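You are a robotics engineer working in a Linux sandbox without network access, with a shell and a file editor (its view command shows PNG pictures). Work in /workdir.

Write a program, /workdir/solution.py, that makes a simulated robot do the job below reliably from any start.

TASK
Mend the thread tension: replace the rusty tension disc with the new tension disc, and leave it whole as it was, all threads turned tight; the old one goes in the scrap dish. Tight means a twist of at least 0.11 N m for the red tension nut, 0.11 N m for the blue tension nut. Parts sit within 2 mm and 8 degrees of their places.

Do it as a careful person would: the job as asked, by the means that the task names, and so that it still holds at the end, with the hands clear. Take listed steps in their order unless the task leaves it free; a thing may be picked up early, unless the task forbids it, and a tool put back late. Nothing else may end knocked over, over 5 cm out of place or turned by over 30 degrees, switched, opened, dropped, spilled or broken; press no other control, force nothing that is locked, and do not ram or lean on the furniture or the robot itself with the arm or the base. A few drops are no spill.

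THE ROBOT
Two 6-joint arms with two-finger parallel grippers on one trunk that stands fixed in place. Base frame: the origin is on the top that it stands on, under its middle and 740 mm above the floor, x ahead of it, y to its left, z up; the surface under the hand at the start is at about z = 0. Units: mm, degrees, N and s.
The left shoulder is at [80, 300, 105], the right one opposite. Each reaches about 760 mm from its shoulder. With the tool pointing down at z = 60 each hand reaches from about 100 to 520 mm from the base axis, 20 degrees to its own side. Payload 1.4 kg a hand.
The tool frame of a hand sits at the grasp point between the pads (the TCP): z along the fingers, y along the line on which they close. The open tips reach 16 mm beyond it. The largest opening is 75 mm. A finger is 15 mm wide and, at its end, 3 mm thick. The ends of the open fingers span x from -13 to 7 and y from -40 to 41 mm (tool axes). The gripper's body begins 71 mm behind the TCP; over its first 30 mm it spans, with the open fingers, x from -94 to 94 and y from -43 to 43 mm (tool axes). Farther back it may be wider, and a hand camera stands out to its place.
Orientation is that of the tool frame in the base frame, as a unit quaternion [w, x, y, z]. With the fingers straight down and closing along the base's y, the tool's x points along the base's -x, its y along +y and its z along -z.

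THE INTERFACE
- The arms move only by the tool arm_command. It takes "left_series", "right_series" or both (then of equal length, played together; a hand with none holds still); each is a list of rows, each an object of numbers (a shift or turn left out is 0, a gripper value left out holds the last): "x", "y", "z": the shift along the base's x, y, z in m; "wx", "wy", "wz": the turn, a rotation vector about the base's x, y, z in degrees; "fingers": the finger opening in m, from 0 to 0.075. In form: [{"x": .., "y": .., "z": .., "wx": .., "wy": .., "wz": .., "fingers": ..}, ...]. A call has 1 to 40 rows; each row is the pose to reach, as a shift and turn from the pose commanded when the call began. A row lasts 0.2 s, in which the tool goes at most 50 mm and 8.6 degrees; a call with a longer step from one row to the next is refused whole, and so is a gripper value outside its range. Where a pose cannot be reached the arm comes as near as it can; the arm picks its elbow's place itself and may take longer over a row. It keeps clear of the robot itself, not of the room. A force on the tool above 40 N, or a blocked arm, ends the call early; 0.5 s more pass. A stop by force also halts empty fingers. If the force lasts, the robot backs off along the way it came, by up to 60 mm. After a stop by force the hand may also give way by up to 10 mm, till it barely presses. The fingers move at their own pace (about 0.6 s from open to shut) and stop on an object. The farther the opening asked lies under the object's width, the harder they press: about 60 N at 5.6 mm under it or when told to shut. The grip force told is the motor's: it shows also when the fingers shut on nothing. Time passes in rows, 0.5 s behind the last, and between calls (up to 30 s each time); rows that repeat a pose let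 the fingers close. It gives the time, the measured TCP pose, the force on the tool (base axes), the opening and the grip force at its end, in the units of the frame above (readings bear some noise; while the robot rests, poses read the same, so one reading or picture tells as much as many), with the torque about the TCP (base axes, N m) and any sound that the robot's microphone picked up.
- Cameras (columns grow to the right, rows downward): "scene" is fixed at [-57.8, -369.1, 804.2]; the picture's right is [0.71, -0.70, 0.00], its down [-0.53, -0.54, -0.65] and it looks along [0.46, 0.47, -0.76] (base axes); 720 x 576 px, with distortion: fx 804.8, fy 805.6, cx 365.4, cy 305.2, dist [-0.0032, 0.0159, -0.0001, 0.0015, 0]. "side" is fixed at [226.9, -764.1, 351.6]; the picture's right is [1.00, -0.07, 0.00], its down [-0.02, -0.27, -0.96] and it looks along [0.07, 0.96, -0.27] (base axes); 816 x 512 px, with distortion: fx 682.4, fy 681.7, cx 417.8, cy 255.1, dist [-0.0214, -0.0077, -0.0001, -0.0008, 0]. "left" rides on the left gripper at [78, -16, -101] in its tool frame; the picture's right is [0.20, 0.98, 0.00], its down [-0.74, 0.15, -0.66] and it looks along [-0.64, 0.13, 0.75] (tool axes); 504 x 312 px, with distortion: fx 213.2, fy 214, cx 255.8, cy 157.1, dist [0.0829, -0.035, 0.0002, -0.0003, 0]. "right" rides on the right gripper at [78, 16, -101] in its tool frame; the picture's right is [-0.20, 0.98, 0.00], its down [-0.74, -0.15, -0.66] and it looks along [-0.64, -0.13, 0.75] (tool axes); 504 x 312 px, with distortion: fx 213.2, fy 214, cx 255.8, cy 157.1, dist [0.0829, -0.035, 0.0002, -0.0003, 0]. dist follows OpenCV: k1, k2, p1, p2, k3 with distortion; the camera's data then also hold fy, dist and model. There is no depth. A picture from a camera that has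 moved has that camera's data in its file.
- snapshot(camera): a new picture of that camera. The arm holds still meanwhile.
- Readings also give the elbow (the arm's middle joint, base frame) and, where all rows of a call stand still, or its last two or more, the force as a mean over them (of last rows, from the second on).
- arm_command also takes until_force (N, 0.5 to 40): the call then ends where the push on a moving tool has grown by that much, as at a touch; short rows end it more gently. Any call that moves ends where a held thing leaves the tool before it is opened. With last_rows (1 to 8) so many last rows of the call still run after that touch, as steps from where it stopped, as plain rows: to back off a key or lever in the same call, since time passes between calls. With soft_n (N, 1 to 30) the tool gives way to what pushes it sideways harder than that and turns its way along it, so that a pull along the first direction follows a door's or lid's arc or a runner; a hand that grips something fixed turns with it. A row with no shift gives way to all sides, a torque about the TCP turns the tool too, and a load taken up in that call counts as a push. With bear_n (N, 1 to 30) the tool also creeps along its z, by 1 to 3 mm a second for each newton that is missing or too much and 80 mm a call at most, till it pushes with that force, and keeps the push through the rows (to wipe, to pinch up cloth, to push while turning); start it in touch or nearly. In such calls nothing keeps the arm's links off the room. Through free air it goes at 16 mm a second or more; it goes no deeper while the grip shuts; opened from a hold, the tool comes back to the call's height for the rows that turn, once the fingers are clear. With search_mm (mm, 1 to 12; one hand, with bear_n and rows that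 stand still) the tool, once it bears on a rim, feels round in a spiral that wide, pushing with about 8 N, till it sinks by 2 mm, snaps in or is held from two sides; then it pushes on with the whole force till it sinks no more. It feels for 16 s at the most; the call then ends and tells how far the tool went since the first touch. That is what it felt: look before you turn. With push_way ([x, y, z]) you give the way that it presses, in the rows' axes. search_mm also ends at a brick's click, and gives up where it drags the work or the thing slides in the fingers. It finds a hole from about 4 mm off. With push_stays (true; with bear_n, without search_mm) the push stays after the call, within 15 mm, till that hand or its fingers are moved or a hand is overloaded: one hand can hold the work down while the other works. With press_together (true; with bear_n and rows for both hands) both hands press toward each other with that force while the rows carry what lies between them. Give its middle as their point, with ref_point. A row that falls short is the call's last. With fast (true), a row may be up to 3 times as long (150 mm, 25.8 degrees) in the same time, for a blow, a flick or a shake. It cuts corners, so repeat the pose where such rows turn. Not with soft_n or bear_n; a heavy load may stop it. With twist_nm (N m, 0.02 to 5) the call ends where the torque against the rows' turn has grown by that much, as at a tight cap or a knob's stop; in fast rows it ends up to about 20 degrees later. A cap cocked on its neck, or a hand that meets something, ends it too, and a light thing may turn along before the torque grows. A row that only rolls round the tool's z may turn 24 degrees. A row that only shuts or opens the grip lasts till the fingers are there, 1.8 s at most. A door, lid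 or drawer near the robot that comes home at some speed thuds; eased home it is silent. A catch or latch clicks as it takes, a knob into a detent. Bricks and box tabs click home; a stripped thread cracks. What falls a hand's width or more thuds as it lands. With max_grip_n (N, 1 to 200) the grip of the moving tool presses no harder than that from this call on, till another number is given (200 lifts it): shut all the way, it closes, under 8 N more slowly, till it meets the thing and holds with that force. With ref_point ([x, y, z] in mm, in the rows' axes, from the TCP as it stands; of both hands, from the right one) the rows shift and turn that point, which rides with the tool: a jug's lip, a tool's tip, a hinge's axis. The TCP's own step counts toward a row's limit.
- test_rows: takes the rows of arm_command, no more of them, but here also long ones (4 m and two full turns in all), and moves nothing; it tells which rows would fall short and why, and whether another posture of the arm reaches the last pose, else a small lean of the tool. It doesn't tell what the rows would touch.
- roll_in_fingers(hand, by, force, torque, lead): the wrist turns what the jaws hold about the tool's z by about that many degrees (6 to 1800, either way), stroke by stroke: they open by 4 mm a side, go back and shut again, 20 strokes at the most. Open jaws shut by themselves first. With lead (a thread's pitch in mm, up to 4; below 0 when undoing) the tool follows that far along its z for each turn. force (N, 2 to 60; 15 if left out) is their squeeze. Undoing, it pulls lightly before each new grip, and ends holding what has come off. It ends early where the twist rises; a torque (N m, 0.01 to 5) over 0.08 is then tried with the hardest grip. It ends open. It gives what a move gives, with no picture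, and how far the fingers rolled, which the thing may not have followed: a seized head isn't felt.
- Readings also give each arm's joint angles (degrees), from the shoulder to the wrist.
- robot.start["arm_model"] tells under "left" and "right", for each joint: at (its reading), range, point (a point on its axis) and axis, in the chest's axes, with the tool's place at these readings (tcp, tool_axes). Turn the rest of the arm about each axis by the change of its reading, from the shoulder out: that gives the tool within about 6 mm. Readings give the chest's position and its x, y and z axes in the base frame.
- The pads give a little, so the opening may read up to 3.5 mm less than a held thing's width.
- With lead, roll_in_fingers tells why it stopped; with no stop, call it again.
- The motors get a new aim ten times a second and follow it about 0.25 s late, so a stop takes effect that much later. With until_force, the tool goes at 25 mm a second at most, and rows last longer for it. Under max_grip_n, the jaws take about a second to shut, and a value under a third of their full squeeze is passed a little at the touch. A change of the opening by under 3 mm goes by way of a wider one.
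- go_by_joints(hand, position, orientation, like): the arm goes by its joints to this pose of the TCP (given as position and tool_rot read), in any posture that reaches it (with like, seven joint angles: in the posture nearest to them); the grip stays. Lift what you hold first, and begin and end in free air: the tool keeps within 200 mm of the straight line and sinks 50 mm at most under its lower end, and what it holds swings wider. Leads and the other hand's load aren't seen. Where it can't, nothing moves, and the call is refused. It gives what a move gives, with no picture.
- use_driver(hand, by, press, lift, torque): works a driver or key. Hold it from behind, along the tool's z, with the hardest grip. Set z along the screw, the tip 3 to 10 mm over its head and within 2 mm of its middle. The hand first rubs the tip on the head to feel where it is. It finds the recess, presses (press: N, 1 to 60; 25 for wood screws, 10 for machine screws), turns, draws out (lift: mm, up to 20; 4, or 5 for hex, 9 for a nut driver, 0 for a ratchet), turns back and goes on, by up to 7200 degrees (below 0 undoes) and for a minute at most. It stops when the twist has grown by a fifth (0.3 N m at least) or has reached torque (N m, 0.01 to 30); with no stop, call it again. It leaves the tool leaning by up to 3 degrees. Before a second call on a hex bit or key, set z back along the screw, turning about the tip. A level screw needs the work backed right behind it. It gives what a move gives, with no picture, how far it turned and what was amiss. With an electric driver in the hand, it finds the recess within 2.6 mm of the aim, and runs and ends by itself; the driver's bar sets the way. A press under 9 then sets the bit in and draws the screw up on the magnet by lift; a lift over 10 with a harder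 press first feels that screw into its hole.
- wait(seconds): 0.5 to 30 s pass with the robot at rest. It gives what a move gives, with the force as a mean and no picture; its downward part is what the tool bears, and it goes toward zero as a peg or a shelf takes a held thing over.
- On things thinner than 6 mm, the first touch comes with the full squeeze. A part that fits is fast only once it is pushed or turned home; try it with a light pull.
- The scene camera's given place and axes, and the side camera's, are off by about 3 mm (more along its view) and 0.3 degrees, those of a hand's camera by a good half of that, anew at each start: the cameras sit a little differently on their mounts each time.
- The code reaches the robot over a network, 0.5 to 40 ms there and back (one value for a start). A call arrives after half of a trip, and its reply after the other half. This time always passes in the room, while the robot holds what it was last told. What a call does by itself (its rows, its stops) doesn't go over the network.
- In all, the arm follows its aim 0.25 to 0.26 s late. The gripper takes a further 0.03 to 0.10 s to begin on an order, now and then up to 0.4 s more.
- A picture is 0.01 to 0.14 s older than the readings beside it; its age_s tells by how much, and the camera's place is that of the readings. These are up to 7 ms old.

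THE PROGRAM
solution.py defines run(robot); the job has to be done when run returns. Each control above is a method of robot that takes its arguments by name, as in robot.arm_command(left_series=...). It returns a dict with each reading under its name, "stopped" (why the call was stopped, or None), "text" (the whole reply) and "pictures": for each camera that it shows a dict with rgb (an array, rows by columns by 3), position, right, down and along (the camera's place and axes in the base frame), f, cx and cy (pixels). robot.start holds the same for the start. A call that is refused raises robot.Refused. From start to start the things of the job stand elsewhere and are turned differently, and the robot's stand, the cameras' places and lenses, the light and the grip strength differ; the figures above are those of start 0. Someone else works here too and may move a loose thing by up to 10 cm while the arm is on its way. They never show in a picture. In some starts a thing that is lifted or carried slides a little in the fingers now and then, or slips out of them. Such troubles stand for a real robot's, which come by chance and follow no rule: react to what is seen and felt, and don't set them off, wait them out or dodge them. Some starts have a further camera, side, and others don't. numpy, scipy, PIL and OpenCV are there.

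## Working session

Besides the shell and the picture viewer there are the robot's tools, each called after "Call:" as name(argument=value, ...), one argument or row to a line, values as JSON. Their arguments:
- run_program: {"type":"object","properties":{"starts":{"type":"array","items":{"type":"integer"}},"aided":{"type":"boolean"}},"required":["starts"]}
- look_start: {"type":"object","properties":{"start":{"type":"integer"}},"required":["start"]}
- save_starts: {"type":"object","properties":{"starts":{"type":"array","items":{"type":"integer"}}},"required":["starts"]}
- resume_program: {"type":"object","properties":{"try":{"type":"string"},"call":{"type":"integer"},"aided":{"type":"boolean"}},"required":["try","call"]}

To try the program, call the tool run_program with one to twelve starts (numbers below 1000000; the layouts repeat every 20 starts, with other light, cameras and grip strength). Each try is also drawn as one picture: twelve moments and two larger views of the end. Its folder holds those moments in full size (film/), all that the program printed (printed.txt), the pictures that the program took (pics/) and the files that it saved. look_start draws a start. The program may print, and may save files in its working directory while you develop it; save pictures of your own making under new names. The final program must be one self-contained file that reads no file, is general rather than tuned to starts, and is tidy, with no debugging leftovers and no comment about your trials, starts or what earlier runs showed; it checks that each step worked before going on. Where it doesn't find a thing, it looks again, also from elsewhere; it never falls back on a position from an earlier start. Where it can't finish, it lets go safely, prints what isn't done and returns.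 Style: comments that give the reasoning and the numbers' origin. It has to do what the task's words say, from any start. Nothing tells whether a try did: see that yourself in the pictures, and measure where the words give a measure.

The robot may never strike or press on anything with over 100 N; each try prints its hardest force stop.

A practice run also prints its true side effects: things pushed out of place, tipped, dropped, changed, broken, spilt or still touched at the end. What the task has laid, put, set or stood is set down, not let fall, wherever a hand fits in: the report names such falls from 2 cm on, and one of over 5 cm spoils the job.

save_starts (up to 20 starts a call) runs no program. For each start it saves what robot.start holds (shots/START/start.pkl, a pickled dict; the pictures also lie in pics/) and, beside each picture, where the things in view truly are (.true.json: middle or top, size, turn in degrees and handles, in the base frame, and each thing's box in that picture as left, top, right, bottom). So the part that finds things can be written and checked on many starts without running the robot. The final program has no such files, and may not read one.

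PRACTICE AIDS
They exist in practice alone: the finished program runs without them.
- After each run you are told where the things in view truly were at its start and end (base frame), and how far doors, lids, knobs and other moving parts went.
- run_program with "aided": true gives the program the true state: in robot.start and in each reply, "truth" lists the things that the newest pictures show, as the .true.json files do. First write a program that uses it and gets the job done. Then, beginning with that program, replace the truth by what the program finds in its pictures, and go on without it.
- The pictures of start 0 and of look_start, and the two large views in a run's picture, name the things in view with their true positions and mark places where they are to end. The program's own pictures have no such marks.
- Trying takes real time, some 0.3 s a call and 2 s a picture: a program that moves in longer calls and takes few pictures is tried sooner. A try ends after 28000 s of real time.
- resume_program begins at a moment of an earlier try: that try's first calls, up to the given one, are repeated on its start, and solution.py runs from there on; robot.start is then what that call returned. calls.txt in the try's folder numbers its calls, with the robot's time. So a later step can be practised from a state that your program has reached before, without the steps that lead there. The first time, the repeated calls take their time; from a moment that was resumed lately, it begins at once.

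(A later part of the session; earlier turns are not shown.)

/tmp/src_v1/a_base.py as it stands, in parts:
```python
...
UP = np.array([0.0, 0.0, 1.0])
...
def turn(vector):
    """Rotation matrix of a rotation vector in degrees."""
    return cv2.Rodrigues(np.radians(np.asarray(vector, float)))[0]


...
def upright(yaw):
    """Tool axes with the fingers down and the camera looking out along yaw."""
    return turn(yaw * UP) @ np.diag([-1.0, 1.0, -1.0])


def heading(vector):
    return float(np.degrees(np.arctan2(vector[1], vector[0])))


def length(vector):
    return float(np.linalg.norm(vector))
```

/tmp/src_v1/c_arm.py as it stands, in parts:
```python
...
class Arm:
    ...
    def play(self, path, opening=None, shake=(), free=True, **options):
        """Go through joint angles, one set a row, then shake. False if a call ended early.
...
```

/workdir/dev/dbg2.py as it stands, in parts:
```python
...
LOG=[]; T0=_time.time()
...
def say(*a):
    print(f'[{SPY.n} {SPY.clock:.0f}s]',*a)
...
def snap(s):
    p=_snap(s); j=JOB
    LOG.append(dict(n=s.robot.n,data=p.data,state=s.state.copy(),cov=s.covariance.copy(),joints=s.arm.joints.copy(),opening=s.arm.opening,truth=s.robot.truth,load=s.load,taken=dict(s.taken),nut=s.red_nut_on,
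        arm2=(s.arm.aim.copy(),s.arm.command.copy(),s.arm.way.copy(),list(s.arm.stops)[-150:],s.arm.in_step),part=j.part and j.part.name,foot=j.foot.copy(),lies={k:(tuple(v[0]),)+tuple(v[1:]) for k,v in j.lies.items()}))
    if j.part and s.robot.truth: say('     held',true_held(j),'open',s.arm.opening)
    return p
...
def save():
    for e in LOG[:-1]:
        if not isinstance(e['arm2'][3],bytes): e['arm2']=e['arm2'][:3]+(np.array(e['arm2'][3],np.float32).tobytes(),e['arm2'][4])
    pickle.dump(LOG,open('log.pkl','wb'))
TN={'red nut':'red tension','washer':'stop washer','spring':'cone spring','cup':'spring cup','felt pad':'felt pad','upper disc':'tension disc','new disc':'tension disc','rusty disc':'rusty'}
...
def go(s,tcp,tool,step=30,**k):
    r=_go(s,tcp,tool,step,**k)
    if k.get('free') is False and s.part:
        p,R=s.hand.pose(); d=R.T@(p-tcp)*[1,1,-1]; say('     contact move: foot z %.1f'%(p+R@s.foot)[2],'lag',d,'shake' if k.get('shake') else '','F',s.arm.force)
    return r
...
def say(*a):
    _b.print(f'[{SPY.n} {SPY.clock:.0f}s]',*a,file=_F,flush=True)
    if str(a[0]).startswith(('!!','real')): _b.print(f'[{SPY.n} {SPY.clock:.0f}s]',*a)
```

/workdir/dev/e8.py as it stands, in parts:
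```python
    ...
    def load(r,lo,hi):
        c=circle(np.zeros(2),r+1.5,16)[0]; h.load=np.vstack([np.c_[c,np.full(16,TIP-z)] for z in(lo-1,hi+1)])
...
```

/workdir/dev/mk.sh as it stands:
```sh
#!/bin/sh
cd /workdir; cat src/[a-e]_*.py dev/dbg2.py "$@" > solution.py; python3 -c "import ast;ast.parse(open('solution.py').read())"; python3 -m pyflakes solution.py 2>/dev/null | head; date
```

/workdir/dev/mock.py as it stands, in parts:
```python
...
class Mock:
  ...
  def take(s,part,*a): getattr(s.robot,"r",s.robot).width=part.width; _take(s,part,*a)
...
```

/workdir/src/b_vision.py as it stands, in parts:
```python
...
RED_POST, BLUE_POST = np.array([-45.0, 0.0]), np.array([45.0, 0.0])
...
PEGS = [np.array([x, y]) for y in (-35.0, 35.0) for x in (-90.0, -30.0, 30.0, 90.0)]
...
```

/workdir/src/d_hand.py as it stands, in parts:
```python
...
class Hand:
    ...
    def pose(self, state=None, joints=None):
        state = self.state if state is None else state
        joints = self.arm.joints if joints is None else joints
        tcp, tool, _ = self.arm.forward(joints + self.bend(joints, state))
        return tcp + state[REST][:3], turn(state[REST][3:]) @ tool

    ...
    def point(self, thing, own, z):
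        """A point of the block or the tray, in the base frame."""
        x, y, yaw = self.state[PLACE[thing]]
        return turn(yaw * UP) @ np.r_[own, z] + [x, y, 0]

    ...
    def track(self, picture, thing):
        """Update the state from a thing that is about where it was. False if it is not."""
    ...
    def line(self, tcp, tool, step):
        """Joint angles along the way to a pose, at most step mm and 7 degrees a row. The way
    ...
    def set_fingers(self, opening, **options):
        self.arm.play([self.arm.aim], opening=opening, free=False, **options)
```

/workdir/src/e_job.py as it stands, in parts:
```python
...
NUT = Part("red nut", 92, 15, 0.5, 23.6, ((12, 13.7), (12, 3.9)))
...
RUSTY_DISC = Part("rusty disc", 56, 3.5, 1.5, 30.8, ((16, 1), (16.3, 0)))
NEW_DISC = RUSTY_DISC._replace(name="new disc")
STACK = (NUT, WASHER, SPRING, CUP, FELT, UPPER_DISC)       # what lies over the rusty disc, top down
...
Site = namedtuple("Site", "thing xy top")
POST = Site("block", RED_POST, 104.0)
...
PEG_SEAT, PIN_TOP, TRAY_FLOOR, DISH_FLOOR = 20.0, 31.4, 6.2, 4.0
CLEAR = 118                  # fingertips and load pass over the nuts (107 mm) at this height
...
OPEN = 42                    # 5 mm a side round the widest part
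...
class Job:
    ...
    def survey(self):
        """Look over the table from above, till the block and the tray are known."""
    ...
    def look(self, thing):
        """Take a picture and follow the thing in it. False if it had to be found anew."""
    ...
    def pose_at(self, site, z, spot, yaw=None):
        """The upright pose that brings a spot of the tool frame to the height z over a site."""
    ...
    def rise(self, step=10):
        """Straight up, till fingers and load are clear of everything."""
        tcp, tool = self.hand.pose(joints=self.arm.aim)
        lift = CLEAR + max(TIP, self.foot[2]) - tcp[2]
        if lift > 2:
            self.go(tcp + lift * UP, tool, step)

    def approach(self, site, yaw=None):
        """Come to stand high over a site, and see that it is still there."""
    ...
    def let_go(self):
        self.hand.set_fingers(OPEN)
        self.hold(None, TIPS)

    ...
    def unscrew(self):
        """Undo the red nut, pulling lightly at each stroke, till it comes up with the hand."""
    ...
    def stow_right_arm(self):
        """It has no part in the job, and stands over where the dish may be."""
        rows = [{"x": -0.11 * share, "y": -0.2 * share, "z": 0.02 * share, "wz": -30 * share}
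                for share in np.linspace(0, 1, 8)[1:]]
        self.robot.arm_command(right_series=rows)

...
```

Call:
run_program(
  starts=[38,1,40,41,42,43,44,45,46,47,54,58],
  aided=true,
)

```text
start 38: the program ran to its end; ended at 738 s after 477 calls; force stops 0; side effects: none; picture: runs/026_start38/film.png
truly, at the start (base frame, mm): tension block middle [150.0, 63.0, 52.0], turned -90.0 degrees; felt pad middle [150.0, 108.0, 54.0], turned -90.0 degrees; tension disc middle [178.0, 248.0, 22.0], turned -85.0 degrees; tension disc middle [150.0, 108.0, 61.0], turned -90.0 degrees; felt pad middle [150.0, 108.0, 65.0], turned -90.0 degrees; spring cup middle [150.0, 108.0, 70.0], turned -90.0 degrees; cone spring middle [150.0, 108.0, 79.0], turned -90.0 degrees; stop washer middle [150.0, 108.0, 90.0], turned -90.0 degrees; felt pad middle [150.0, 18.0, 54.0], turned -90.0 degrees; tension disc middle [150.0, 18.0, 58.0], turned -90.0 degrees; tension disc middle [150.0, 18.0, 61.0], turned -90.0 degrees; felt pad middle [150.0, 18.0, 65.0], turned -90.0 degrees; spring cup middle [150.0, 18.0, 71.0], turned -90.0 degrees; cone spring middle [150.0, 18.0, 79.0], turned -90.0 degrees; stop washer middle [150.0, 18.0, 90.0], turned -90.0 degrees; red tension nut middle [150.0, 108.0, 100.0], turned -90.0 degrees
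truly, at the end (base frame, mm): tension block middle [150.0, 63.0, 52.0], turned -90.0 degrees; felt pad middle [150.0, 108.0, 54.0], turned -92.0 degrees; tension disc middle [150.0, 109.0, 58.0], turned -124.0 degrees; tension disc middle [150.0, 109.0, 61.0], turned -88.0 degrees; felt pad middle [150.0, 109.0, 65.0], turned -88.0 degrees; spring cup middle [150.0, 108.0, 71.0], turned -90.0 degrees; cone spring middle [149.0, 109.0, 79.0], turned -91.0 degrees; stop washer middle [150.0, 108.0, 90.0], turned -92.0 degrees; felt pad middle [150.0, 18.0, 54.0], turned -90.0 degrees; tension disc middle [150.0, 18.0, 58.0], turned -90.0 degrees; tension disc middle [150.0, 18.0, 61.0], turned -90.0 degrees; felt pad middle [150.0, 18.0, 65.0], turned -90.0 degrees; spring cup middle [150.0, 18.0, 71.0], turned -90.0 degrees; cone spring middle [150.0, 18.0, 79.0], turned -90.0 degrees; stop washer middle [150.0, 18.0, 90.0], turned -90.0 degrees; red tension nut middle [150.0, 108.0, 99.0], turned -120.0 degrees
Done.
[477 738s] real 1662 in calls 1638

start 1: the program ran to its end; ended at 685 s after 435 calls; force stops 0; side effects: none; picture: runs/026_start1/film.png
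truly, at the start (base frame, mm): tension block middle [241.0, -49.0, 52.0], turned -73.0 degrees; felt pad middle [227.0, -6.0, 54.0], turned -73.0 degrees; tension disc middle [225.0, 142.0, 22.0], turned -87.0 degrees; tension disc middle [227.0, -6.0, 61.0], turned -73.0 degrees; felt pad middle [227.0, -6.0, 65.0], turned -73.0 degrees; spring cup middle [227.0, -6.0, 70.0], turned -73.0 degrees; cone spring middle [227.0, -6.0, 79.0], turned -73.0 degrees; stop washer middle [227.0, -6.0, 90.0], turned -73.0 degrees; felt pad middle [254.0, -92.0, 54.0], turned -73.0 degrees; tension disc middle [254.0, -92.0, 58.0], turned -73.0 degrees; tension disc middle [254.0, -92.0, 61.0], turned -73.0 degrees; felt pad middle [254.0, -92.0, 65.0], turned -73.0 degrees; spring cup middle [254.0, -92.0, 71.0], turned -73.0 degrees; cone spring middle [254.0, -92.0, 79.0], turned -73.0 degrees; stop washer middle [254.0, -92.0, 90.0], turned -73.0 degrees; red tension nut middle [227.0, -6.0, 100.0], turned -73.0 degrees
truly, at the end (base frame, mm): tension block middle [241.0, -49.0, 52.0], turned -73.0 degrees; felt pad middle [227.0, -5.0, 54.0], turned -73.0 degrees; tension disc middle [228.0, -5.0, 58.0], turned -93.0 degrees; tension disc middle [227.0, -6.0, 61.0], turned -75.0 degrees; felt pad middle [228.0, -6.0, 65.0], turned -75.0 degrees; spring cup middle [228.0, -6.0, 71.0], turned -77.0 degrees; cone spring middle [226.0, -6.0, 79.0], turned -75.0 degrees; stop washer middle [228.0, -6.0, 90.0], turned -74.0 degrees; felt pad middle [254.0, -92.0, 54.0], turned -73.0 degrees; tension disc middle [254.0, -92.0, 58.0], turned -73.0 degrees; tension disc middle [254.0, -92.0, 61.0], turned -73.0 degrees; felt pad middle [254.0, -92.0, 65.0], turned -73.0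 degrees; spring cup middle [254.0, -92.0, 71.0], turned -73.0 degrees; cone spring middle [254.0, -92.0, 79.0], turned -73.0 degrees; stop washer middle [254.0, -92.0, 90.0], turned -73.0 degrees; red tension nut middle [227.0, -6.0, 99.0], turned -77.0 degrees
Done.
[435 685s] real 1492 in calls 1464

start 40: the program ran to its end; ended at 721 s after 488 calls; force stops 0; side effects: none; picture: runs/026_start40/film.png
truly, at the start (base frame, mm): tension block middle [340.0, 38.0, 52.0], turned -90.0 degrees; felt pad middle [341.0, 83.0, 54.0], turned -90.0 degrees; tension disc middle [287.0, 213.0, 22.0], turned -90.0 degrees; tension disc middle [341.0, 83.0, 61.0], turned -90.0 degrees; felt pad middle [341.0, 83.0, 65.0], turned -90.0 degrees; spring cup middle [341.0, 83.0, 70.0], turned -90.0 degrees; cone spring middle [341.0, 83.0, 79.0], turned -90.0 degrees; stop washer middle [341.0, 83.0, 90.0], turned -90.0 degrees; felt pad middle [340.0, -7.0, 54.0], turned -90.0 degrees; tension disc middle [340.0, -7.0, 58.0], turned -90.0 degrees; tension disc middle [340.0, -7.0, 61.0], turned -90.0 degrees; felt pad middle [340.0, -7.0, 65.0], turned -90.0 degrees; spring cup middle [340.0, -7.0, 71.0], turned -90.0 degrees; cone spring middle [340.0, -7.0, 79.0], turned -90.0 degrees; stop washer middle [340.0, -7.0, 90.0], turned -90.0 degrees; red tension nut middle [341.0, 83.0, 100.0], turned -90.0 degrees
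truly, at the end (base frame, mm): tension block middle [340.0, 38.0, 52.0], turned -90.0 degrees; felt pad middle [341.0, 83.0, 54.0], turned -94.0 degrees; tension disc middle [340.0, 83.0, 58.0], turned -111.0 degrees; tension disc middle [341.0, 84.0, 61.0], turned -93.0 degrees; felt pad middle [341.0, 84.0, 65.0], turned -93.0 degrees; spring cup middle [341.0, 83.0, 70.0], turned -93.0 degrees; cone spring middle [328.0, 304.0, 15.0], turned -72.0 degrees; stop washer middle [341.0, 83.0, 72.0], turned -93.0 degrees; felt pad middle [340.0, -7.0, 54.0], turned -90.0 degrees; tension disc middle [340.0, -7.0, 58.0], turned -90.0 degrees; tension disc middle [340.0, -7.0, 61.0], turned -90.0 degrees; felt pad middle [340.0, -7.0, 65.0], turned -90.0 degrees; spring cup middle [340.0, -7.0, 71.0], turned -91.0 degrees; cone spring middle [340.0, -7.0, 79.0], turned -91.0 degrees; stop washer middle [340.0, -7.0, 90.0], turned -91.0 degrees; red tension nut middle [341.0, 83.0, 100.0], turned -113.0 degrees
[149 227s] !!!! TROUBLE the spring does not come to rest on the tray opening 14.8
Done.
[488 721s] real 1517 in calls 1491

start 41: the program ran to its end; ended at 780 s after 495 calls; force stops 0; side effects: none; picture: runs/026_start41/film.png
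truly, at the start (base frame, mm): tension block middle [241.0, -49.0, 52.0], turned -73.0 degrees; felt pad middle [227.0, -6.0, 54.0], turned -73.0 degrees; tension disc middle [225.0, 142.0, 22.0], turned -87.0 degrees; tension disc middle [227.0, -6.0, 61.0], turned -73.0 degrees; felt pad middle [227.0, -6.0, 65.0], turned -73.0 degrees; spring cup middle [227.0, -6.0, 70.0], turned -73.0 degrees; cone spring middle [227.0, -6.0, 79.0], turned -73.0 degrees; stop washer middle [227.0, -6.0, 90.0], turned -73.0 degrees; felt pad middle [254.0, -92.0, 54.0], turned -73.0 degrees; tension disc middle [254.0, -92.0, 58.0], turned -73.0 degrees; tension disc middle [254.0, -92.0, 61.0], turned -73.0 degrees; felt pad middle [254.0, -92.0, 65.0], turned -73.0 degrees; spring cup middle [254.0, -92.0, 71.0], turned -73.0 degrees; cone spring middle [254.0, -92.0, 79.0], turned -73.0 degrees; stop washer middle [254.0, -92.0, 90.0], turned -73.0 degrees; red tension nut middle [227.0, -6.0, 100.0], turned -73.0 degrees
truly, at the end (base frame, mm): tension block middle [241.0, -49.0, 52.0], turned -73.0 degrees; felt pad middle [227.0, -6.0, 54.0], turned -74.0 degrees; tension disc middle [227.0, -5.0, 58.0], turned -95.0 degrees; tension disc middle [227.0, -6.0, 61.0], turned -74.0 degrees; felt pad middle [227.0, -6.0, 65.0], turned -74.0 degrees; spring cup middle [228.0, -6.0, 71.0], turned -74.0 degrees; cone spring middle [227.0, -6.0, 79.0], turned -73.0 degrees; stop washer middle [228.0, -6.0, 90.0], turned -74.0 degrees; felt pad middle [254.0, -92.0, 54.0], turned -73.0 degrees; tension disc middle [254.0, -92.0, 58.0], turned -73.0 degrees; tension disc middle [254.0, -92.0, 61.0], turned -73.0 degrees; felt pad middle [254.0, -92.0, 65.0], turned -73.0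 degrees; spring cup middle [254.0, -92.0, 71.0], turned -73.0 degrees; cone spring middle [254.0, -92.0, 79.0], turned -73.0 degrees; stop washer middle [254.0, -92.0, 90.0], turned -73.0 degrees; red tension nut middle [227.0, -6.0, 99.0], turned -70.0 degrees
Done.
[495 780s] real 1546 in calls 1512

start 42: the program ran to its end; ended at 665 s after 426 calls; force stops 0; side effects: none; picture: runs/026_start42/film.png
truly, at the start (base frame, mm): tension block middle [297.0, 101.0, 52.0], turned -87.0 degrees; felt pad middle [294.0, 146.0, 54.0], turned -87.0 degrees; tension disc middle [296.0, 282.0, 22.0], turned -87.0 degrees; tension disc middle [294.0, 146.0, 61.0], turned -87.0 degrees; felt pad middle [294.0, 146.0, 65.0], turned -87.0 degrees; spring cup middle [294.0, 146.0, 70.0], turned -87.0 degrees; cone spring middle [294.0, 146.0, 79.0], turned -87.0 degrees; stop washer middle [294.0, 146.0, 90.0], turned -87.0 degrees; felt pad middle [300.0, 57.0, 54.0], turned -87.0 degrees; tension disc middle [300.0, 57.0, 58.0], turned -87.0 degrees; tension disc middle [300.0, 57.0, 61.0], turned -87.0 degrees; felt pad middle [300.0, 57.0, 65.0], turned -87.0 degrees; spring cup middle [300.0, 57.0, 71.0], turned -87.0 degrees; cone spring middle [300.0, 57.0, 79.0], turned -87.0 degrees; stop washer middle [300.0, 57.0, 90.0], turned -87.0 degrees; red tension nut middle [294.0, 146.0, 100.0], turned -87.0 degrees
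truly, at the end (base frame, mm): tension block middle [297.0, 102.0, 52.0], turned -87.0 degrees; felt pad middle [294.0, 146.0, 54.0], turned -88.0 degrees; tension disc middle [294.0, 146.0, 58.0], turned -107.0 degrees; tension disc middle [295.0, 146.0, 61.0], turned -88.0 degrees; felt pad middle [295.0, 146.0, 65.0], turned -90.0 degrees; spring cup middle [295.0, 146.0, 71.0], turned -90.0 degrees; cone spring middle [295.0, 147.0, 79.0], turned -92.0 degrees; stop washer middle [294.0, 146.0, 90.0], turned -89.0 degrees; felt pad middle [300.0, 57.0, 54.0], turned -87.0 degrees; tension disc middle [300.0, 57.0, 58.0], turned -87.0 degrees; tension disc middle [300.0, 57.0, 61.0], turned -87.0 degrees; felt pad middle [300.0, 57.0, 65.0], turned -87.0 degrees; spring cup middle [300.0, 57.0, 71.0], turned -87.0 degrees; cone spring middle [300.0, 57.0, 79.0], turned -87.0 degrees; stop washer middle [300.0, 57.0, 90.0], turned -87.0 degrees; red tension nut middle [294.0, 146.0, 99.0], turned -133.0 degrees
Done.
[426 665s] real 1462 in calls 1438

start 43: the program ran to its end; ended at 676 s after 427 calls; force stops 0; side effects: none; picture: runs/026_start43/film.png
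truly, at the start (base frame, mm): tension block middle [125.0, 37.0, 52.0], turned -86.0 degrees; tension disc middle [164.0, 219.0, 22.0], turned -95.0 degrees; tension disc middle [121.0, 81.0, 61.0], turned -86.0 degrees; felt pad middle [121.0, 81.0, 65.0], turned -86.0 degrees; spring cup middle [121.0, 81.0, 70.0], turned -86.0 degrees; cone spring middle [121.0, 81.0, 79.0], turned -86.0 degrees; stop washer middle [121.0, 81.0, 90.0], turned -86.0 degrees; tension disc middle [128.0, -8.0, 58.0], turned -86.0 degrees; tension disc middle [128.0, -8.0, 61.0], turned -86.0 degrees; felt pad middle [128.0, -8.0, 65.0], turned -86.0 degrees; spring cup middle [128.0, -8.0, 71.0], turned -86.0 degrees; cone spring middle [128.0, -8.0, 79.0], turned -86.0 degrees; stop washer middle [128.0, -8.0, 90.0], turned -86.0 degrees; red tension nut middle [121.0, 81.0, 100.0], turned -86.0 degrees; blue tension nut middle [128.0, -8.0, 99.0], turned -86.0 degrees; rusty tension disc middle [121.0, 81.0, 58.0], turned -86.0 degrees
truly, at the end (base frame, mm): tension block middle [125.0, 37.0, 52.0], turned -86.0 degrees; felt pad middle [121.0, 82.0, 54.0], turned -87.0 degrees; tension disc middle [121.0, 81.0, 58.0], turned -110.0 degrees; tension disc middle [121.0, 81.0, 61.0], turned -87.0 degrees; felt pad middle [121.0, 81.0, 65.0], turned -87.0 degrees; spring cup middle [122.0, 82.0, 71.0], turned -86.0 degrees; cone spring middle [121.0, 82.0, 79.0], turned -88.0 degrees; stop washer middle [121.0, 82.0, 90.0], turned -88.0 degrees; tension disc middle [128.0, -8.0, 58.0], turned -86.0 degrees; tension disc middle [128.0, -8.0, 61.0], turned -86.0 degrees; felt pad middle [128.0, -8.0, 65.0], turned -86.0 degrees; spring cup middle [128.0, -8.0, 71.0], turned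 -86.0 degrees; cone spring middle [128.0, -8.0, 79.0], turned -86.0 degrees; stop washer middle [128.0, -8.0, 90.0], turned -86.0 degrees; red tension nut middle [121.0, 82.0, 99.0], turned -97.0 degrees; blue tension nut middle [128.0, -8.0, 99.0], turned -109.0 degrees
Done.
[427 676s] real 1472 in calls 1449

start 44: the program ran to its end; ended at 680 s after 436 calls; force stops 0; side effects: none; picture: runs/026_start44/film.png
truly, at the start (base frame, mm): tension block middle [142.0, 84.0, 52.0], turned -86.0 degrees; felt pad middle [139.0, 129.0, 54.0], turned -86.0 degrees; tension disc middle [175.0, 266.0, 22.0], turned -85.0 degrees; tension disc middle [139.0, 129.0, 61.0], turned -86.0 degrees; felt pad middle [139.0, 129.0, 65.0], turned -86.0 degrees; spring cup middle [139.0, 129.0, 70.0], turned -86.0 degrees; cone spring middle [139.0, 129.0, 79.0], turned -86.0 degrees; stop washer middle [139.0, 129.0, 90.0], turned -86.0 degrees; felt pad middle [145.0, 39.0, 54.0], turned -86.0 degrees; tension disc middle [145.0, 39.0, 58.0], turned -86.0 degrees; tension disc middle [145.0, 39.0, 61.0], turned -86.0 degrees; felt pad middle [145.0, 39.0, 65.0], turned -86.0 degrees; spring cup middle [145.0, 39.0, 71.0], turned -86.0 degrees; cone spring middle [145.0, 39.0, 79.0], turned -86.0 degrees; stop washer middle [145.0, 39.0, 90.0], turned -86.0 degrees; red tension nut middle [139.0, 129.0, 100.0], turned -86.0 degrees
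truly, at the end (base frame, mm): tension block middle [142.0, 84.0, 52.0], turned -86.0 degrees; felt pad middle [139.0, 129.0, 54.0], turned -86.0 degrees; tension disc middle [139.0, 129.0, 58.0], turned -124.0 degrees; tension disc middle [139.0, 129.0, 61.0], turned -88.0 degrees; felt pad middle [138.0, 129.0, 65.0], turned -87.0 degrees; spring cup middle [139.0, 129.0, 71.0], turned -86.0 degrees; cone spring middle [140.0, 129.0, 79.0], turned -89.0 degrees; stop washer middle [139.0, 129.0, 90.0], turned -88.0 degrees; felt pad middle [145.0, 39.0, 54.0], turned -86.0 degrees; tension disc middle [145.0, 39.0, 58.0], turned -86.0 degrees; tension disc middle [145.0, 39.0, 61.0], turned -86.0 degrees; felt pad middle [145.0, 39.0, 65.0], turned -86.0 degrees; spring cup middle [145.0, 39.0, 71.0], turned -86.0 degrees; cone spring middle [145.0, 39.0, 79.0], turned -86.0 degrees; stop washer middle [145.0, 39.0, 90.0], turned -86.0 degrees; red tension nut middle [139.0, 129.0, 99.0], turned -104.0 degrees
Done.
[436 680s] real 1441 in calls 1418

start 45: the program ran to its end; ended at 667 s after 432 calls; force stops 0; side effects: none; picture: runs/026_start45/film.png
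truly, at the start (base frame, mm): tension block middle [240.0, 91.0, 52.0], turned -78.0 degrees; tension disc middle [225.0, 246.0, 22.0], turned -86.0 degrees; tension disc middle [230.0, 135.0, 61.0], turned -78.0 degrees; felt pad middle [230.0, 135.0, 65.0], turned -78.0 degrees; spring cup middle [230.0, 135.0, 70.0], turned -78.0 degrees; cone spring middle [230.0, 135.0, 79.0], turned -78.0 degrees; stop washer middle [230.0, 135.0, 90.0], turned -78.0 degrees; felt pad middle [250.0, 47.0, 54.0], turned -78.0 degrees; tension disc middle [250.0, 47.0, 58.0], turned -78.0 degrees; tension disc middle [250.0, 47.0, 61.0], turned -78.0 degrees; felt pad middle [250.0, 47.0, 65.0], turned -78.0 degrees; spring cup middle [250.0, 47.0, 71.0], turned -78.0 degrees; cone spring middle [250.0, 47.0, 79.0], turned -78.0 degrees; stop washer middle [250.0, 47.0, 90.0], turned -78.0 degrees; red tension nut middle [230.0, 135.0, 100.0], turned -78.0 degrees; blue tension nut middle [250.0, 47.0, 99.0], turned -78.0 degrees
truly, at the end (base frame, mm): tension block middle [240.0, 91.0, 52.0], turned -78.0 degrees; tension disc middle [230.0, 136.0, 58.0], turned -120.0 degrees; tension disc middle [230.0, 136.0, 61.0], turned -80.0 degrees; felt pad middle [230.0, 136.0, 65.0], turned -80.0 degrees; spring cup middle [230.0, 136.0, 71.0], turned -80.0 degrees; cone spring middle [231.0, 136.0, 79.0], turned -80.0 degrees; stop washer middle [231.0, 136.0, 90.0], turned -79.0 degrees; felt pad middle [250.0, 47.0, 54.0], turned -78.0 degrees; tension disc middle [250.0, 48.0, 58.0], turned -78.0 degrees; tension disc middle [249.0, 48.0, 61.0], turned -78.0 degrees; felt pad middle [249.0, 48.0, 65.0], turned -78.0 degrees; spring cup middle [249.0, 48.0, 71.0],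 turned -78.0 degrees; cone spring middle [249.0, 48.0, 79.0], turned -78.0 degrees; stop washer middle [249.0, 48.0, 90.0], turned -78.0 degrees; red tension nut middle [230.0, 135.0, 99.0], turned -106.0 degrees; blue tension nut middle [249.0, 48.0, 99.0], turned -114.0 degrees
Done.
[432 667s] real 1572 in calls 1551

start 46: the program ran to its end; ended at 701 s after 444 calls; force stops 0; side effects: none; picture: runs/026_start46/film.png
truly, at the start (base frame, mm): tension block middle [300.0, 97.0, 52.0], turned -85.0 degrees; felt pad middle [295.0, 142.0, 54.0], turned -85.0 degrees; tension disc middle [228.0, 266.0, 22.0], turned -85.0 degrees; tension disc middle [295.0, 142.0, 61.0], turned -85.0 degrees; felt pad middle [295.0, 142.0, 65.0], turned -85.0 degrees; spring cup middle [295.0, 142.0, 70.0], turned -85.0 degrees; cone spring middle [295.0, 142.0, 79.0], turned -85.0 degrees; stop washer middle [295.0, 142.0, 90.0], turned -85.0 degrees; felt pad middle [304.0, 53.0, 54.0], turned -85.0 degrees; tension disc middle [304.0, 53.0, 58.0], turned -85.0 degrees; tension disc middle [304.0, 53.0, 61.0], turned -85.0 degrees; felt pad middle [304.0, 53.0, 65.0], turned -85.0 degrees; spring cup middle [304.0, 53.0, 71.0], turned -85.0 degrees; cone spring middle [304.0, 53.0, 79.0], turned -85.0 degrees; stop washer middle [304.0, 53.0, 90.0], turned -85.0 degrees; red tension nut middle [295.0, 142.0, 100.0], turned -85.0 degrees
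truly, at the end (base frame, mm): tension block middle [300.0, 97.0, 52.0], turned -85.0 degrees; felt pad middle [295.0, 142.0, 54.0], turned -86.0 degrees; tension disc middle [295.0, 143.0, 58.0], turned -124.0 degrees; tension disc middle [296.0, 142.0, 61.0], turned -87.0 degrees; felt pad middle [295.0, 142.0, 65.0], turned -87.0 degrees; spring cup middle [296.0, 142.0, 71.0], turned -87.0 degrees; cone spring middle [296.0, 142.0, 79.0], turned -86.0 degrees; stop washer middle [296.0, 142.0, 90.0], turned -86.0 degrees; felt pad middle [304.0, 53.0, 54.0], turned -85.0 degrees; tension disc middle [304.0, 53.0, 58.0], turned -85.0 degrees; tension disc middle [304.0, 53.0, 61.0], turned -85.0 degrees; felt pad middle [304.0, 53.0, 65.0], turned -85.0 degrees; spring cup middle [304.0, 53.0, 71.0], turned -85.0 degrees; cone spring middle [304.0, 53.0, 79.0], turned -85.0 degrees; stop washer middle [304.0, 53.0, 90.0], turned -85.0 degrees; red tension nut middle [296.0, 142.0, 99.0], turned -117.0 degrees
Done.
[444 701s] real 1508 in calls 1485

start 47: the program ran to its end; ended at 821 s after 535 calls; force stops 0; side effects: none; picture: runs/026_start47/film.png
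truly, at the start (base frame, mm): tension block middle [217.0, 121.0, 52.0], turned -93.0 degrees; tension disc middle [267.0, 281.0, 22.0], turned -87.0 degrees; tension disc middle [220.0, 166.0, 61.0], turned -93.0 degrees; felt pad middle [220.0, 166.0, 65.0], turned -93.0 degrees; spring cup middle [220.0, 166.0, 70.0], turned -93.0 degrees; cone spring middle [220.0, 166.0, 79.0], turned -93.0 degrees; stop washer middle [220.0, 166.0, 90.0], turned -93.0 degrees; tension disc middle [215.0, 76.0, 58.0], turned -93.0 degrees; tension disc middle [215.0, 76.0, 61.0], turned -93.0 degrees; felt pad middle [215.0, 76.0, 65.0], turned -93.0 degrees; spring cup middle [215.0, 76.0, 71.0], turned -93.0 degrees; cone spring middle [215.0, 76.0, 79.0], turned -93.0 degrees; stop washer middle [215.0, 76.0, 90.0], turned -93.0 degrees; red tension nut middle [220.0, 166.0, 100.0], turned -93.0 degrees; blue tension nut middle [215.0, 76.0, 99.0], turned -93.0 degrees; rusty tension disc middle [220.0, 166.0, 58.0], turned -93.0 degrees
truly, at the end (base frame, mm): tension block middle [217.0, 121.0, 52.0], turned -93.0 degrees; tension disc middle [219.0, 166.0, 58.0], turned -113.0 degrees; tension disc middle [219.0, 166.0, 61.0], turned -95.0 degrees; felt pad middle [219.0, 166.0, 65.0], turned -96.0 degrees; spring cup middle [220.0, 166.0, 71.0], turned -96.0 degrees; cone spring middle [220.0, 166.0, 79.0], turned -96.0 degrees; stop washer middle [220.0, 166.0, 90.0], turned -96.0 degrees; tension disc middle [215.0, 76.0, 58.0], turned -93.0 degrees; tension disc middle [215.0, 76.0, 61.0], turned -93.0 degrees; felt pad middle [215.0, 76.0, 65.0], turned -93.0 degrees; spring cup middle [215.0, 76.0, 71.0], turned -93.0 degrees; cone spring middle [215.0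, 76.0, 79.0], turned -93.0 degrees; stop washer middle [215.0, 76.0, 90.0], turned -93.0 degrees; red tension nut middle [220.0, 166.0, 99.0], turned -151.0 degrees; blue tension nut middle [215.0, 76.0, 99.0], turned -124.0 degrees; rusty tension disc middle [353.0, -66.0, 6.0], turned -24.0 degrees
Done.
[535 821s] real 1660 in calls 1631

start 54: the program ran to its end; ended at 796 s after 527 calls; force stops 0; side effects: none; picture: runs/026_start54/film.png
truly, at the start (base frame, mm): tension block middle [257.0, 2.0, 52.0], turned -76.0 degrees; felt pad middle [247.0, 46.0, 54.0], turned -76.0 degrees; tension disc middle [282.0, 175.0, 22.0], turned -88.0 degrees; tension disc middle [247.0, 46.0, 61.0], turned -76.0 degrees; felt pad middle [247.0, 46.0, 65.0], turned -76.0 degrees; spring cup middle [247.0, 46.0, 70.0], turned -76.0 degrees; cone spring middle [247.0, 46.0, 79.0], turned -76.0 degrees; stop washer middle [247.0, 46.0, 90.0], turned -76.0 degrees; felt pad middle [268.0, -42.0, 54.0], turned -76.0 degrees; tension disc middle [268.0, -42.0, 58.0], turned -76.0 degrees; tension disc middle [268.0, -42.0, 61.0], turned -76.0 degrees; felt pad middle [268.0, -42.0, 65.0], turned -76.0 degrees; spring cup middle [268.0, -42.0, 71.0], turned -76.0 degrees; cone spring middle [268.0, -42.0, 79.0], turned -76.0 degrees; stop washer middle [268.0, -42.0, 90.0], turned -76.0 degrees; red tension nut middle [247.0, 46.0, 100.0], turned -76.0 degrees
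truly, at the end (base frame, mm): tension block middle [257.0, 2.0, 52.0], turned -76.0 degrees; tension disc middle [247.0, 45.0, 58.0], turned -96.0 degrees; tension disc middle [247.0, 46.0, 61.0], turned -78.0 degrees; felt pad middle [247.0, 46.0, 65.0], turned -78.0 degrees; spring cup middle [246.0, 46.0, 71.0], turned -78.0 degrees; cone spring middle [246.0, 47.0, 79.0], turned -79.0 degrees; stop washer middle [247.0, 46.0, 90.0], turned -73.0 degrees; felt pad middle [268.0, -42.0, 54.0], turned -76.0 degrees; tension disc middle [268.0, -42.0, 58.0], turned -76.0 degrees; tension disc middle [268.0, -42.0, 61.0], turned -76.0 degrees; felt pad middle [268.0, -42.0, 65.0], turned -76.0 degrees; spring cup middle [268.0, -42.0, 71.0], turned -76.0 degrees; cone spring middle [268.0, -42.0, 79.0], turned -77.0 degrees; stop washer middle [268.0, -42.0, 90.0], turned -77.0 degrees; red tension nut middle [247.0, 46.0, 99.0], turned -86.0 degrees; blue tension nut middle [268.0, -42.0, 99.0], turned -102.0 degrees
Done.
[527 796s] real 1585 in calls 1553

start 58: the program ran to its end; ended at 659 s after 420 calls; force stops 0; side effects: none; picture: runs/026_start58/film.png
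truly, at the start (base frame, mm): tension block middle [150.0, 63.0, 52.0], turned -90.0 degrees; felt pad middle [150.0, 108.0, 54.0], turned -90.0 degrees; tension disc middle [178.0, 248.0, 22.0], turned -85.0 degrees; tension disc middle [150.0, 108.0, 61.0], turned -90.0 degrees; felt pad middle [150.0, 108.0, 65.0], turned -90.0 degrees; spring cup middle [150.0, 108.0, 70.0], turned -90.0 degrees; cone spring middle [150.0, 108.0, 79.0], turned -90.0 degrees; stop washer middle [150.0, 108.0, 90.0], turned -90.0 degrees; felt pad middle [150.0, 18.0, 54.0], turned -90.0 degrees; tension disc middle [150.0, 18.0, 58.0], turned -90.0 degrees; tension disc middle [150.0, 18.0, 61.0], turned -90.0 degrees; felt pad middle [150.0, 18.0, 65.0], turned -90.0 degrees; spring cup middle [150.0, 18.0, 71.0], turned -90.0 degrees; cone spring middle [150.0, 18.0, 79.0], turned -90.0 degrees; stop washer middle [150.0, 18.0, 90.0], turned -90.0 degrees; red tension nut middle [150.0, 108.0, 100.0], turned -90.0 degrees
truly, at the end (base frame, mm): tension block middle [150.0, 63.0, 52.0], turned -90.0 degrees; felt pad middle [150.0, 108.0, 54.0], turned -96.0 degrees; tension disc middle [150.0, 108.0, 58.0], turned -122.0 degrees; tension disc middle [150.0, 108.0, 61.0], turned -92.0 degrees; felt pad middle [150.0, 108.0, 65.0], turned -92.0 degrees; spring cup middle [150.0, 108.0, 71.0], turned -89.0 degrees; cone spring middle [150.0, 107.0, 79.0], turned -94.0 degrees; stop washer middle [150.0, 108.0, 90.0], turned -94.0 degrees; felt pad middle [150.0, 18.0, 54.0], turned -90.0 degrees; tension disc middle [150.0, 18.0, 58.0], turned -90.0 degrees; tension disc middle [150.0, 18.0, 61.0], turned -90.0 degrees; felt pad middle [150.0, 18.0, 65.0], turned -90.0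 degrees; spring cup middle [150.0, 18.0, 71.0], turned -90.0 degrees; cone spring middle [150.0, 18.0, 79.0], turned -90.0 degrees; stop washer middle [150.0, 18.0, 90.0], turned -90.0 degrees; red tension nut middle [150.0, 108.0, 99.0], turned -120.0 degrees
Done.
[420 659s] real 1428 in calls 1407
```

```bash
cd /workdir; awk -F'[][ ]' '$2>=118 && $2<=153' runs/026_start40/full.txt | cut -c1-150; echo; for r in runs/026_*; do echo -n "${r#runs/026_}: "; grep "held spring" $r/full.txt | awk '{printf "%s/%s ", $6, $NF}'; echo; done; grep -h "CLING\|>>" runs/026_*/full.txt | grep -v twist | cut -c1-200 | sed 's/^\[[0-9]* [0-9]*s\]//' | sort | uniq -c | sort -rn | head
```

```text
[118 185s]      held washer tilt 0 z [34.0, 39.0] true-est [  2.56 -12.64   0.46] open 19.9
[120 188s]      held washer tilt 0 z [35.0, 39.0] true-est [  1.27 -14.56  -0.53] open 19.9
[120 188s]    settled tray z 35.4 [-0.01  0.27  0.15] in 2
[121 190s]      contact move: foot z 26.6 lag [-0.27  0.28 -0.82]  F [-2.1 -0.3  1.4]
[122 191s]      contact move: foot z 20.9 lag [-0.43  0.79 -0.5 ]  F [ 0.5 -0.5  1.5]
[123 192s]      contact move: foot z 20.4 lag [-0.52  0.99  1.11]  F [-0.4 -0.6  2.9]
[124 193s] == take spring
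[137 212s]    settled block z 75.0 [ 1.2   0.31 -0.68] in 5
[139 215s]      contact move: foot z 98.3 lag [-0.2 -0.5 -0.7]  F [ 0.2  0.5 -1. ]
[140 215s]      held spring tilt 1 z [98.0, 116.0] true-est [-12.61 -23.27  -0.4 ] open 16.8
[141 216s]      contact move: foot z 109.6 lag [0.25 0.44 0.63]  F [-2.2  1.3 -2.5]
[141 216s]    took [-0.87 -0.   19.38] open 16.8 60.1
[144 219s]      held spring tilt 2 z [117.0, 136.0] true-est [  2.33 -21.37  -1.03] open 16.3
[144 219s]    load spring [-0.87 -0.   19.38] -> [ 0.73  0.   19.38] open 16.3
[146 223s]      held spring tilt 1 z [8.0, 26.0] true-est [  7.11 -21.39  -4.75] open 14.8
[148 226s]      held spring tilt 1 z [6.0, 25.0] true-est [  7.24 -22.93  -5.78] open 14.8
[148 226s]    settled tray z 12.2 [-0.95 -0.92 -0.41] in 2
[149 227s]      contact move: foot z 10.8 lag [-1.64 -0.48  5.26]  F [ 2.4 -2.2  8.7]
[149 227s] !!!! TROUBLE the spring does not come to rest on the tray opening 14.8
[151 228s]    T tension block [340, 38, 52] 0 | felt pad [341, 83, 54] 0 | tension disc [287, 213, 22] 180 | tension disc [341, 83, 61] 0 | felt pad [

start1: 0/16.5 1/16.5 1/16.5 4/17.8 4/17.8 4/17.8 4/17.8 4/17.8 4/17.8 4/17.8 
start38: 1/16.7 0/16.7 1/16.7 5/18.1 3/17.8 2/17.8 2/17.8 2/17.8 2/17.8 2/17.8 
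start40: 1/16.8 2/16.3 1/14.8 1/14.8 
start41: 0/16.6 0/16.6 1/16.6 5/17.6 5/17.6 4/17.6 4/17.6 4/17.6 4/17.6 
start42: 0/16.8 1/16.8 0/16.8 0/16.8 2/18.0 2/18.0 2/18.0 
start43: 1/16.5 0/16.5 1/16.5 1/16.5 0/17.6 1/17.6 1/17.6 1/17.6 
start44: 0/16.5 0/16.5 0/16.5 3/17.5 2/17.2 2/17.2 3/17.2 2/17.2 3/17.2 
start45: 3/16.2 3/16.2 3/16.2 3/17.5 3/17.5 3/17.5 
start46: 0/16.8 1/16.8 1/16.6 1/18.0 1/18.0 1/18.0 1/18.0 1/18.0 
start47: 1/16.7 0/16.7 1/16.1 1/16.1 4/18.6 4/18.6 5/18.6 5/18.6 
start54: 1/16.6 1/16.6 1/16.6 3/17.6 3/17.6 3/17.6 3/17.4 3/17.4 3/17.4 3/17.4 
start58: 3/16.0 2/16.0 2/16.0 3/17.5 2/17.5 2/17.5 
      6     >> arm_command ['stopped in row 3 (left hand): the torque grew by the amount asked; the commanded pose is now the measured one']
      2     >> arm_command ['stopped in row 13 (left hand): the torque grew by the amount asked; the commanded pose is now the measured one']
      1     >> arm_command ['stopped in row 4 (left hand): the torque grew by the amount asked; the commanded pose is now the measured one']
      1     >> arm_command ["left hand out of reach, approached as far as the arm can: row 1 (row 1: the arm can't take that pose from this posture; short by 0.0 mm and 3.0 degrees)"]
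```

```bash
cd /workdir && cat > dev/slides.py <<'E'
import sys,re,glob
for run in sorted(sum((glob.glob('/workdir/runs/%s_*'%r) for r in sys.argv[1:]),[])):
    last=None; out=[]; first=[]
    for l in open(run+'/full.txt'):
        if '==' in l: last=None
        m=re.search(r'\[(\d+) .*held (.*) tilt (\d+) z .*true-est \[(.*)\] open ([\d.]+)',l)
        if m:
            t=int(m[3]); t=min(t,180-t); z=float(m[4].split()[2]); cur=(t,z,float(m[5]))
            if last and (abs(t-last[0])>2 or abs(z-last[1])>2.2 or abs(cur[2]-last[2])>.45): out.append('#%s %s tilt %d>%d z %.1f>%.1f open %.1f>%.1f'%(m[1],m[2],last[0],t,last[1],z,last[2],cur[2]))
            if not last and (t>5 or abs(z)>2.5): out.append('#%s %s FIRST tilt %d z %.1f'%(m[1],m[2],t,z))
            last=cur
        m=re.search(r'\[(\d+) .*load (.*) \[(.*)\] -> \[(.*)\]',l)
        if m and abs(float(m[3].split()[0])-float(m[4].split()[0]))>1.4: out.append('#%s %s x %+.1f'%(m[1],m[2],float(m[4].split()[0])-float(m[3].split()[0])))
        if 'left the tool' in l: out.append('LEFT '+l[:12])
    print(run[14:],' | '.join(out))
E
python3 dev/slides.py 019 024 026; grep -l "out of reach" runs/026_*/full.txt; grep -B3 -A3 "out of reach" runs/026_*/full.txt | cut -c1-200
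```

```text
019_start0 #74 red nut x +1.7
019_start10 #56 red nut x +3.6
019_start11 #321 spring FIRST tilt 0 z -48.5 | #323 spring tilt 0>0 z -48.5>-37.8 open 18.2>18.2 | #341 washer FIRST tilt 0 z -30.8 | #343 washer tilt 0>0 z -30.8>-20.3 open 19.8>19.8
019_start12 #64 red nut x +2.0 | #351 spring FIRST tilt 0 z -2.9 | #351 spring x +1.9
019_start13 #56 red nut x +3.1
019_start2 
019_start3 #58 red nut x +3.1
019_start4 #58 red nut x +5.4 | #174 rusty disc FIRST tilt 6 z -0.3 | #177 rusty disc tilt 6>1 z -0.3>-0.1 open 30.4>30.4
019_start5 
019_start6 #60 red nut x +1.9
019_start8 #56 red nut FIRST tilt 1 z 2.9 | #56 red nut x +2.6
019_start9 
024_start1 LEFT [109 179s]   | #300 cup x +1.7
024_start14 #60 red nut FIRST tilt 1 z 3.1 | #348 red nut x +1.6
024_start15 #56 red nut x +1.7
024_start16 #56 red nut FIRST tilt 1 z 3.9 | #106 spring tilt 1>1 z -0.7>-1.6 open 16.9>16.4 | #106 spring x +1.8 | #327 spring tilt 1>0 z -0.2>-1.6 open 18.5>17.9
024_start17 #56 red nut x +2.5
024_start18 LEFT [66 128s]    | #130 spring tilt 0>1 z -0.7>-2.5 open 17.2>16.3 | #130 spring x +2.1 | #355 spring x -2.6
024_start19 #56 red nut x +3.7 | #181 upper disc tilt 0>0 z -0.3>2.4 open 30.4>30.4
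024_start21 
024_start23 #56 red nut x +3.9
024_start27 #54 red nut FIRST tilt 1 z 4.2 | #56 red nut tilt 1>1 z 4.2>0.7 open 23.8>23.8
024_start38 
024_start7 #56 red nut FIRST tilt 1 z 3.9 | #56 red nut x +2.3 | #58 red nut tilt 1>1 z 3.9>0.6 open 23.4>23.4
026_start1 
026_start38 #62 red nut x +2.1
026_start40 #144 spring tilt 1>2 z -0.4>-1.0 open 16.8>16.3 | #144 spring x +1.6 | #146 spring tilt 2>1 z -1.0>-4.8 open 16.3>14.8 | #350 cup x +1.7
026_start41 #122 spring tilt 0>0 z 1.5>-1.7 open 16.6>16.6
026_start42 
026_start43 #203 rusty disc FIRST tilt 6 z 6.9 | #206 rusty disc tilt 6>16 z 6.9>19.6 open 30.4>30.4
026_start44 
026_start45 
026_start46 #66 red nut x -1.7
026_start47 #130 spring tilt 0>1 z 0.7>-2.0 open 16.7>16.1 | #243 rusty disc FIRST tilt 3 z -4.2 | #245 rusty disc tilt 3>1 z -4.2>-7.1 open 30.5>30.5 | #351 cup FIRST tilt 1 z -4.0 | #351 cup x +1.7 | #438 red nut x -2.6
026_start54 #62 red nut FIRST tilt 1 z 3.1 | #184 felt pad tilt 0>1 z -0.5>2.0 open 26.4>26.4 | #434 red nut x -2.1
026_start58 
runs/026_start58/full.txt
runs/026_start58/full.txt-[395 635s]      roll tips z 92.3 lag [-0.48 -1.35 -0.22] tz 0.2 q6 70 lag -2.1 23.6 58.0
runs/026_start58/full.txt-[396 636s]      roll tips z 92.6 lag [-0.67 -1.36  0.05] tz 0.3 q6 68 lag -2.2 23.6 58.1
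runs/026_start58/full.txt-[397 637s]      roll tips z 92.5 lag [-0.55 -1.27  0.02] tz 0.43 q6 66 lag -2.2 23.6 58.1
runs/026_start58/full.txt:[398 638s]    >> arm_command ["left hand out of reach, approached as far as the arm can: row 1 (row 1: the arm can't take that pose from this posture; short by 0.0 mm and 3.0
runs/026_start58/full.txt-[398 638s] == check_blue_nut real 1359 in calls 1339
runs/026_start58/full.txt-[403 644s]    settled block z 92.0 [-0.03 -0.2   0.33] in 1
runs/026_start58/full.txt-[409 650s]      roll tips z 92.4 lag [-0.31 -0.37 -0.12] tz 0.14 q6 92 lag -0.1 23.9 57.9
```

```bash
cd /workdir && cat > dev/drop.py <<'E'
# dev only: drop every part somewhere on its way, and photograph it
def drop_run(s):
    hand=s.hand; rng=np.random.default_rng(int(abs(s.robot.start['left_position'][0]*1000+s.robot.start['right_position'][2]*77)))
    s.stow_right_arm(); hand.go(s.base+[270,0,160],upright(0),opening=OPEN); hand.track(hand.snap(),'fingers'); s.survey()
    hand.taken[3]=3.5; s.approach(Site('tray',PEGS[3],PIN_TOP))
    pegs=sorted(set(range(8))-{3},key=lambda peg:abs(length(hand.point('tray',PEGS[peg],0)-s.base)-270))
    T0={t['name']:t for t in s.robot.start['truth'] if t['centre'][2]<30 or 'block' in t['name']}
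    seen=[np.array(t['centre']) for t in s.robot.start['truth']]
    def tag(k): LOG[-1]['tag']=(part.name,k)
    for i,part in enumerate(STACK+(RUSTY_DISC,NEW_DISC)):
        if part is NUT: s.unscrew()
        elif part is NEW_DISC: s.take(part,Site('tray',PEGS[3],PIN_TOP),PEG_SEAT,2); del hand.taken[3]
        else: s.take(part,POST,part.foot,part.below)
        site=Site('tray',PEGS[pegs[i%7]],PIN_TOP); s.rise()
        mode=rng.choice(['way','way','above','hover']) if part is not NEW_DISC else 'post'
        if mode=='post': site=POST
        tcp,tool=s.pose_at(site,CLEAR,s.foot)
        path=hand.line(tcp,tool,30)
        if mode=='way':
            k=rng.integers(1,len(path)); real=s.robot.r.arm_command
            def ac(left_series,**kw):
                for r in left_series[k:]: r['fingers']=(part.width+6)/1000
                return real(left_series=left_series,**kw)
            s.robot.r.arm_command=ac; s.arm.play(path); del s.robot.r.arm_command
        else:
            s.arm.play(path)
            if mode!='above': s.look(site.thing); hand.go(*s.pose_at(site,site.top+5,s.foot+[rng.normal()*1.5,rng.normal()*1.5,0]),step=12)
            hand.set_fingers(part.width+6)
        s.let_go(); s.rise(); p,R=hand.pose(joints=s.arm.aim); hand.go(np.r_[p[:2],150],R); s.look(site.thing); tag('lost')
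        name=TN[part.name]
        def fresh(): return [t for t in s.robot.truth if t['name'].startswith(name) and all(length(np.array(t['centre'])-c)>3 for c in seen) and not (t['centre'][2]>50 and part is not NEW_DISC)]
        c=fresh()
        if not c:
            a,b=hand.point('block',RED_POST,0),hand.point('tray',[0,0],0); m=(a+b)/2
            hand.go(np.r_[m[:2]+(m-s.base)[:2]*.1,160],upright(heading(m-s.base))); s.look('tray'); tag('wide'); c=fresh()
        if not c: say('!! ',part.name,mode,'not in view'); continue
        t=c[0]; P=np.array(t['centre']); seen.append(P)
        b=T0['tension block']; d=T0['tension disc']
        ob=hand.point('block',RED_POST,0)-(np.r_[b['centre'][:2],0]+turn(b['yaw']*UP)@[-45,0,0]); ot=hand.point('tray',PEGS[3],0)-np.r_[d['centre'][:2],0]
        Q=P+(ot if P[1]>d['centre'][1]-60 else ob)
        own=turn(-d['yaw']*UP)@(P-np.r_[d['centre'][:2],0])+np.r_[PEGS[3],0]
        say('!! ',part.name,mode,'z',t['foot_top_z'],'tilt',t['tilt'],'tray xy',own[:2].round(),'from site %.0f'%length((Q-hand.point(site.thing,site.xy,0))[:2]))
        try:
            yaw=heading(Q-s.base)+(38 if length((Q-s.base)[:2])<190 else 0)
            for z,k in((133,'above'),(75,'near')):
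                if z<100 and length((Q-hand.point('block',[0,0],0))[:2])<170: continue
                hand.go(np.r_[Q[:2],z],upright(yaw)); pic=hand.snap(); hand.track(pic,'tray'); hand.track(pic,'block'); tag(k); LOG[-1]['true']=t
        except Trouble as e: say('!! ',e)
        save()
Job.run=drop_run
E
dev/mk.sh dev/drop.py; python3 - <<'E'
import pickle
d=pickle.load(open('/workdir/shots/3/start.pkl','rb')); print(d.keys())
E
```

```text
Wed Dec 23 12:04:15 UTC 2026
dict_keys(['stopped', 'text', 'clock', 'left_position', 'left_tool_rot', 'left_wrist_force', 'left_ft_torque', 'left_opening', 'left_finger_force', 'left_joint angles', 'left_elbow', 'right_position', 'right_tool_rot', 'right_wrist_force', 'right_ft_torque', 'right_opening', 'right_finger_force', 'right_joint angles', 'right_elbow', 'chest position', 'chest axes', 'pictures', 'arm_model'])
```

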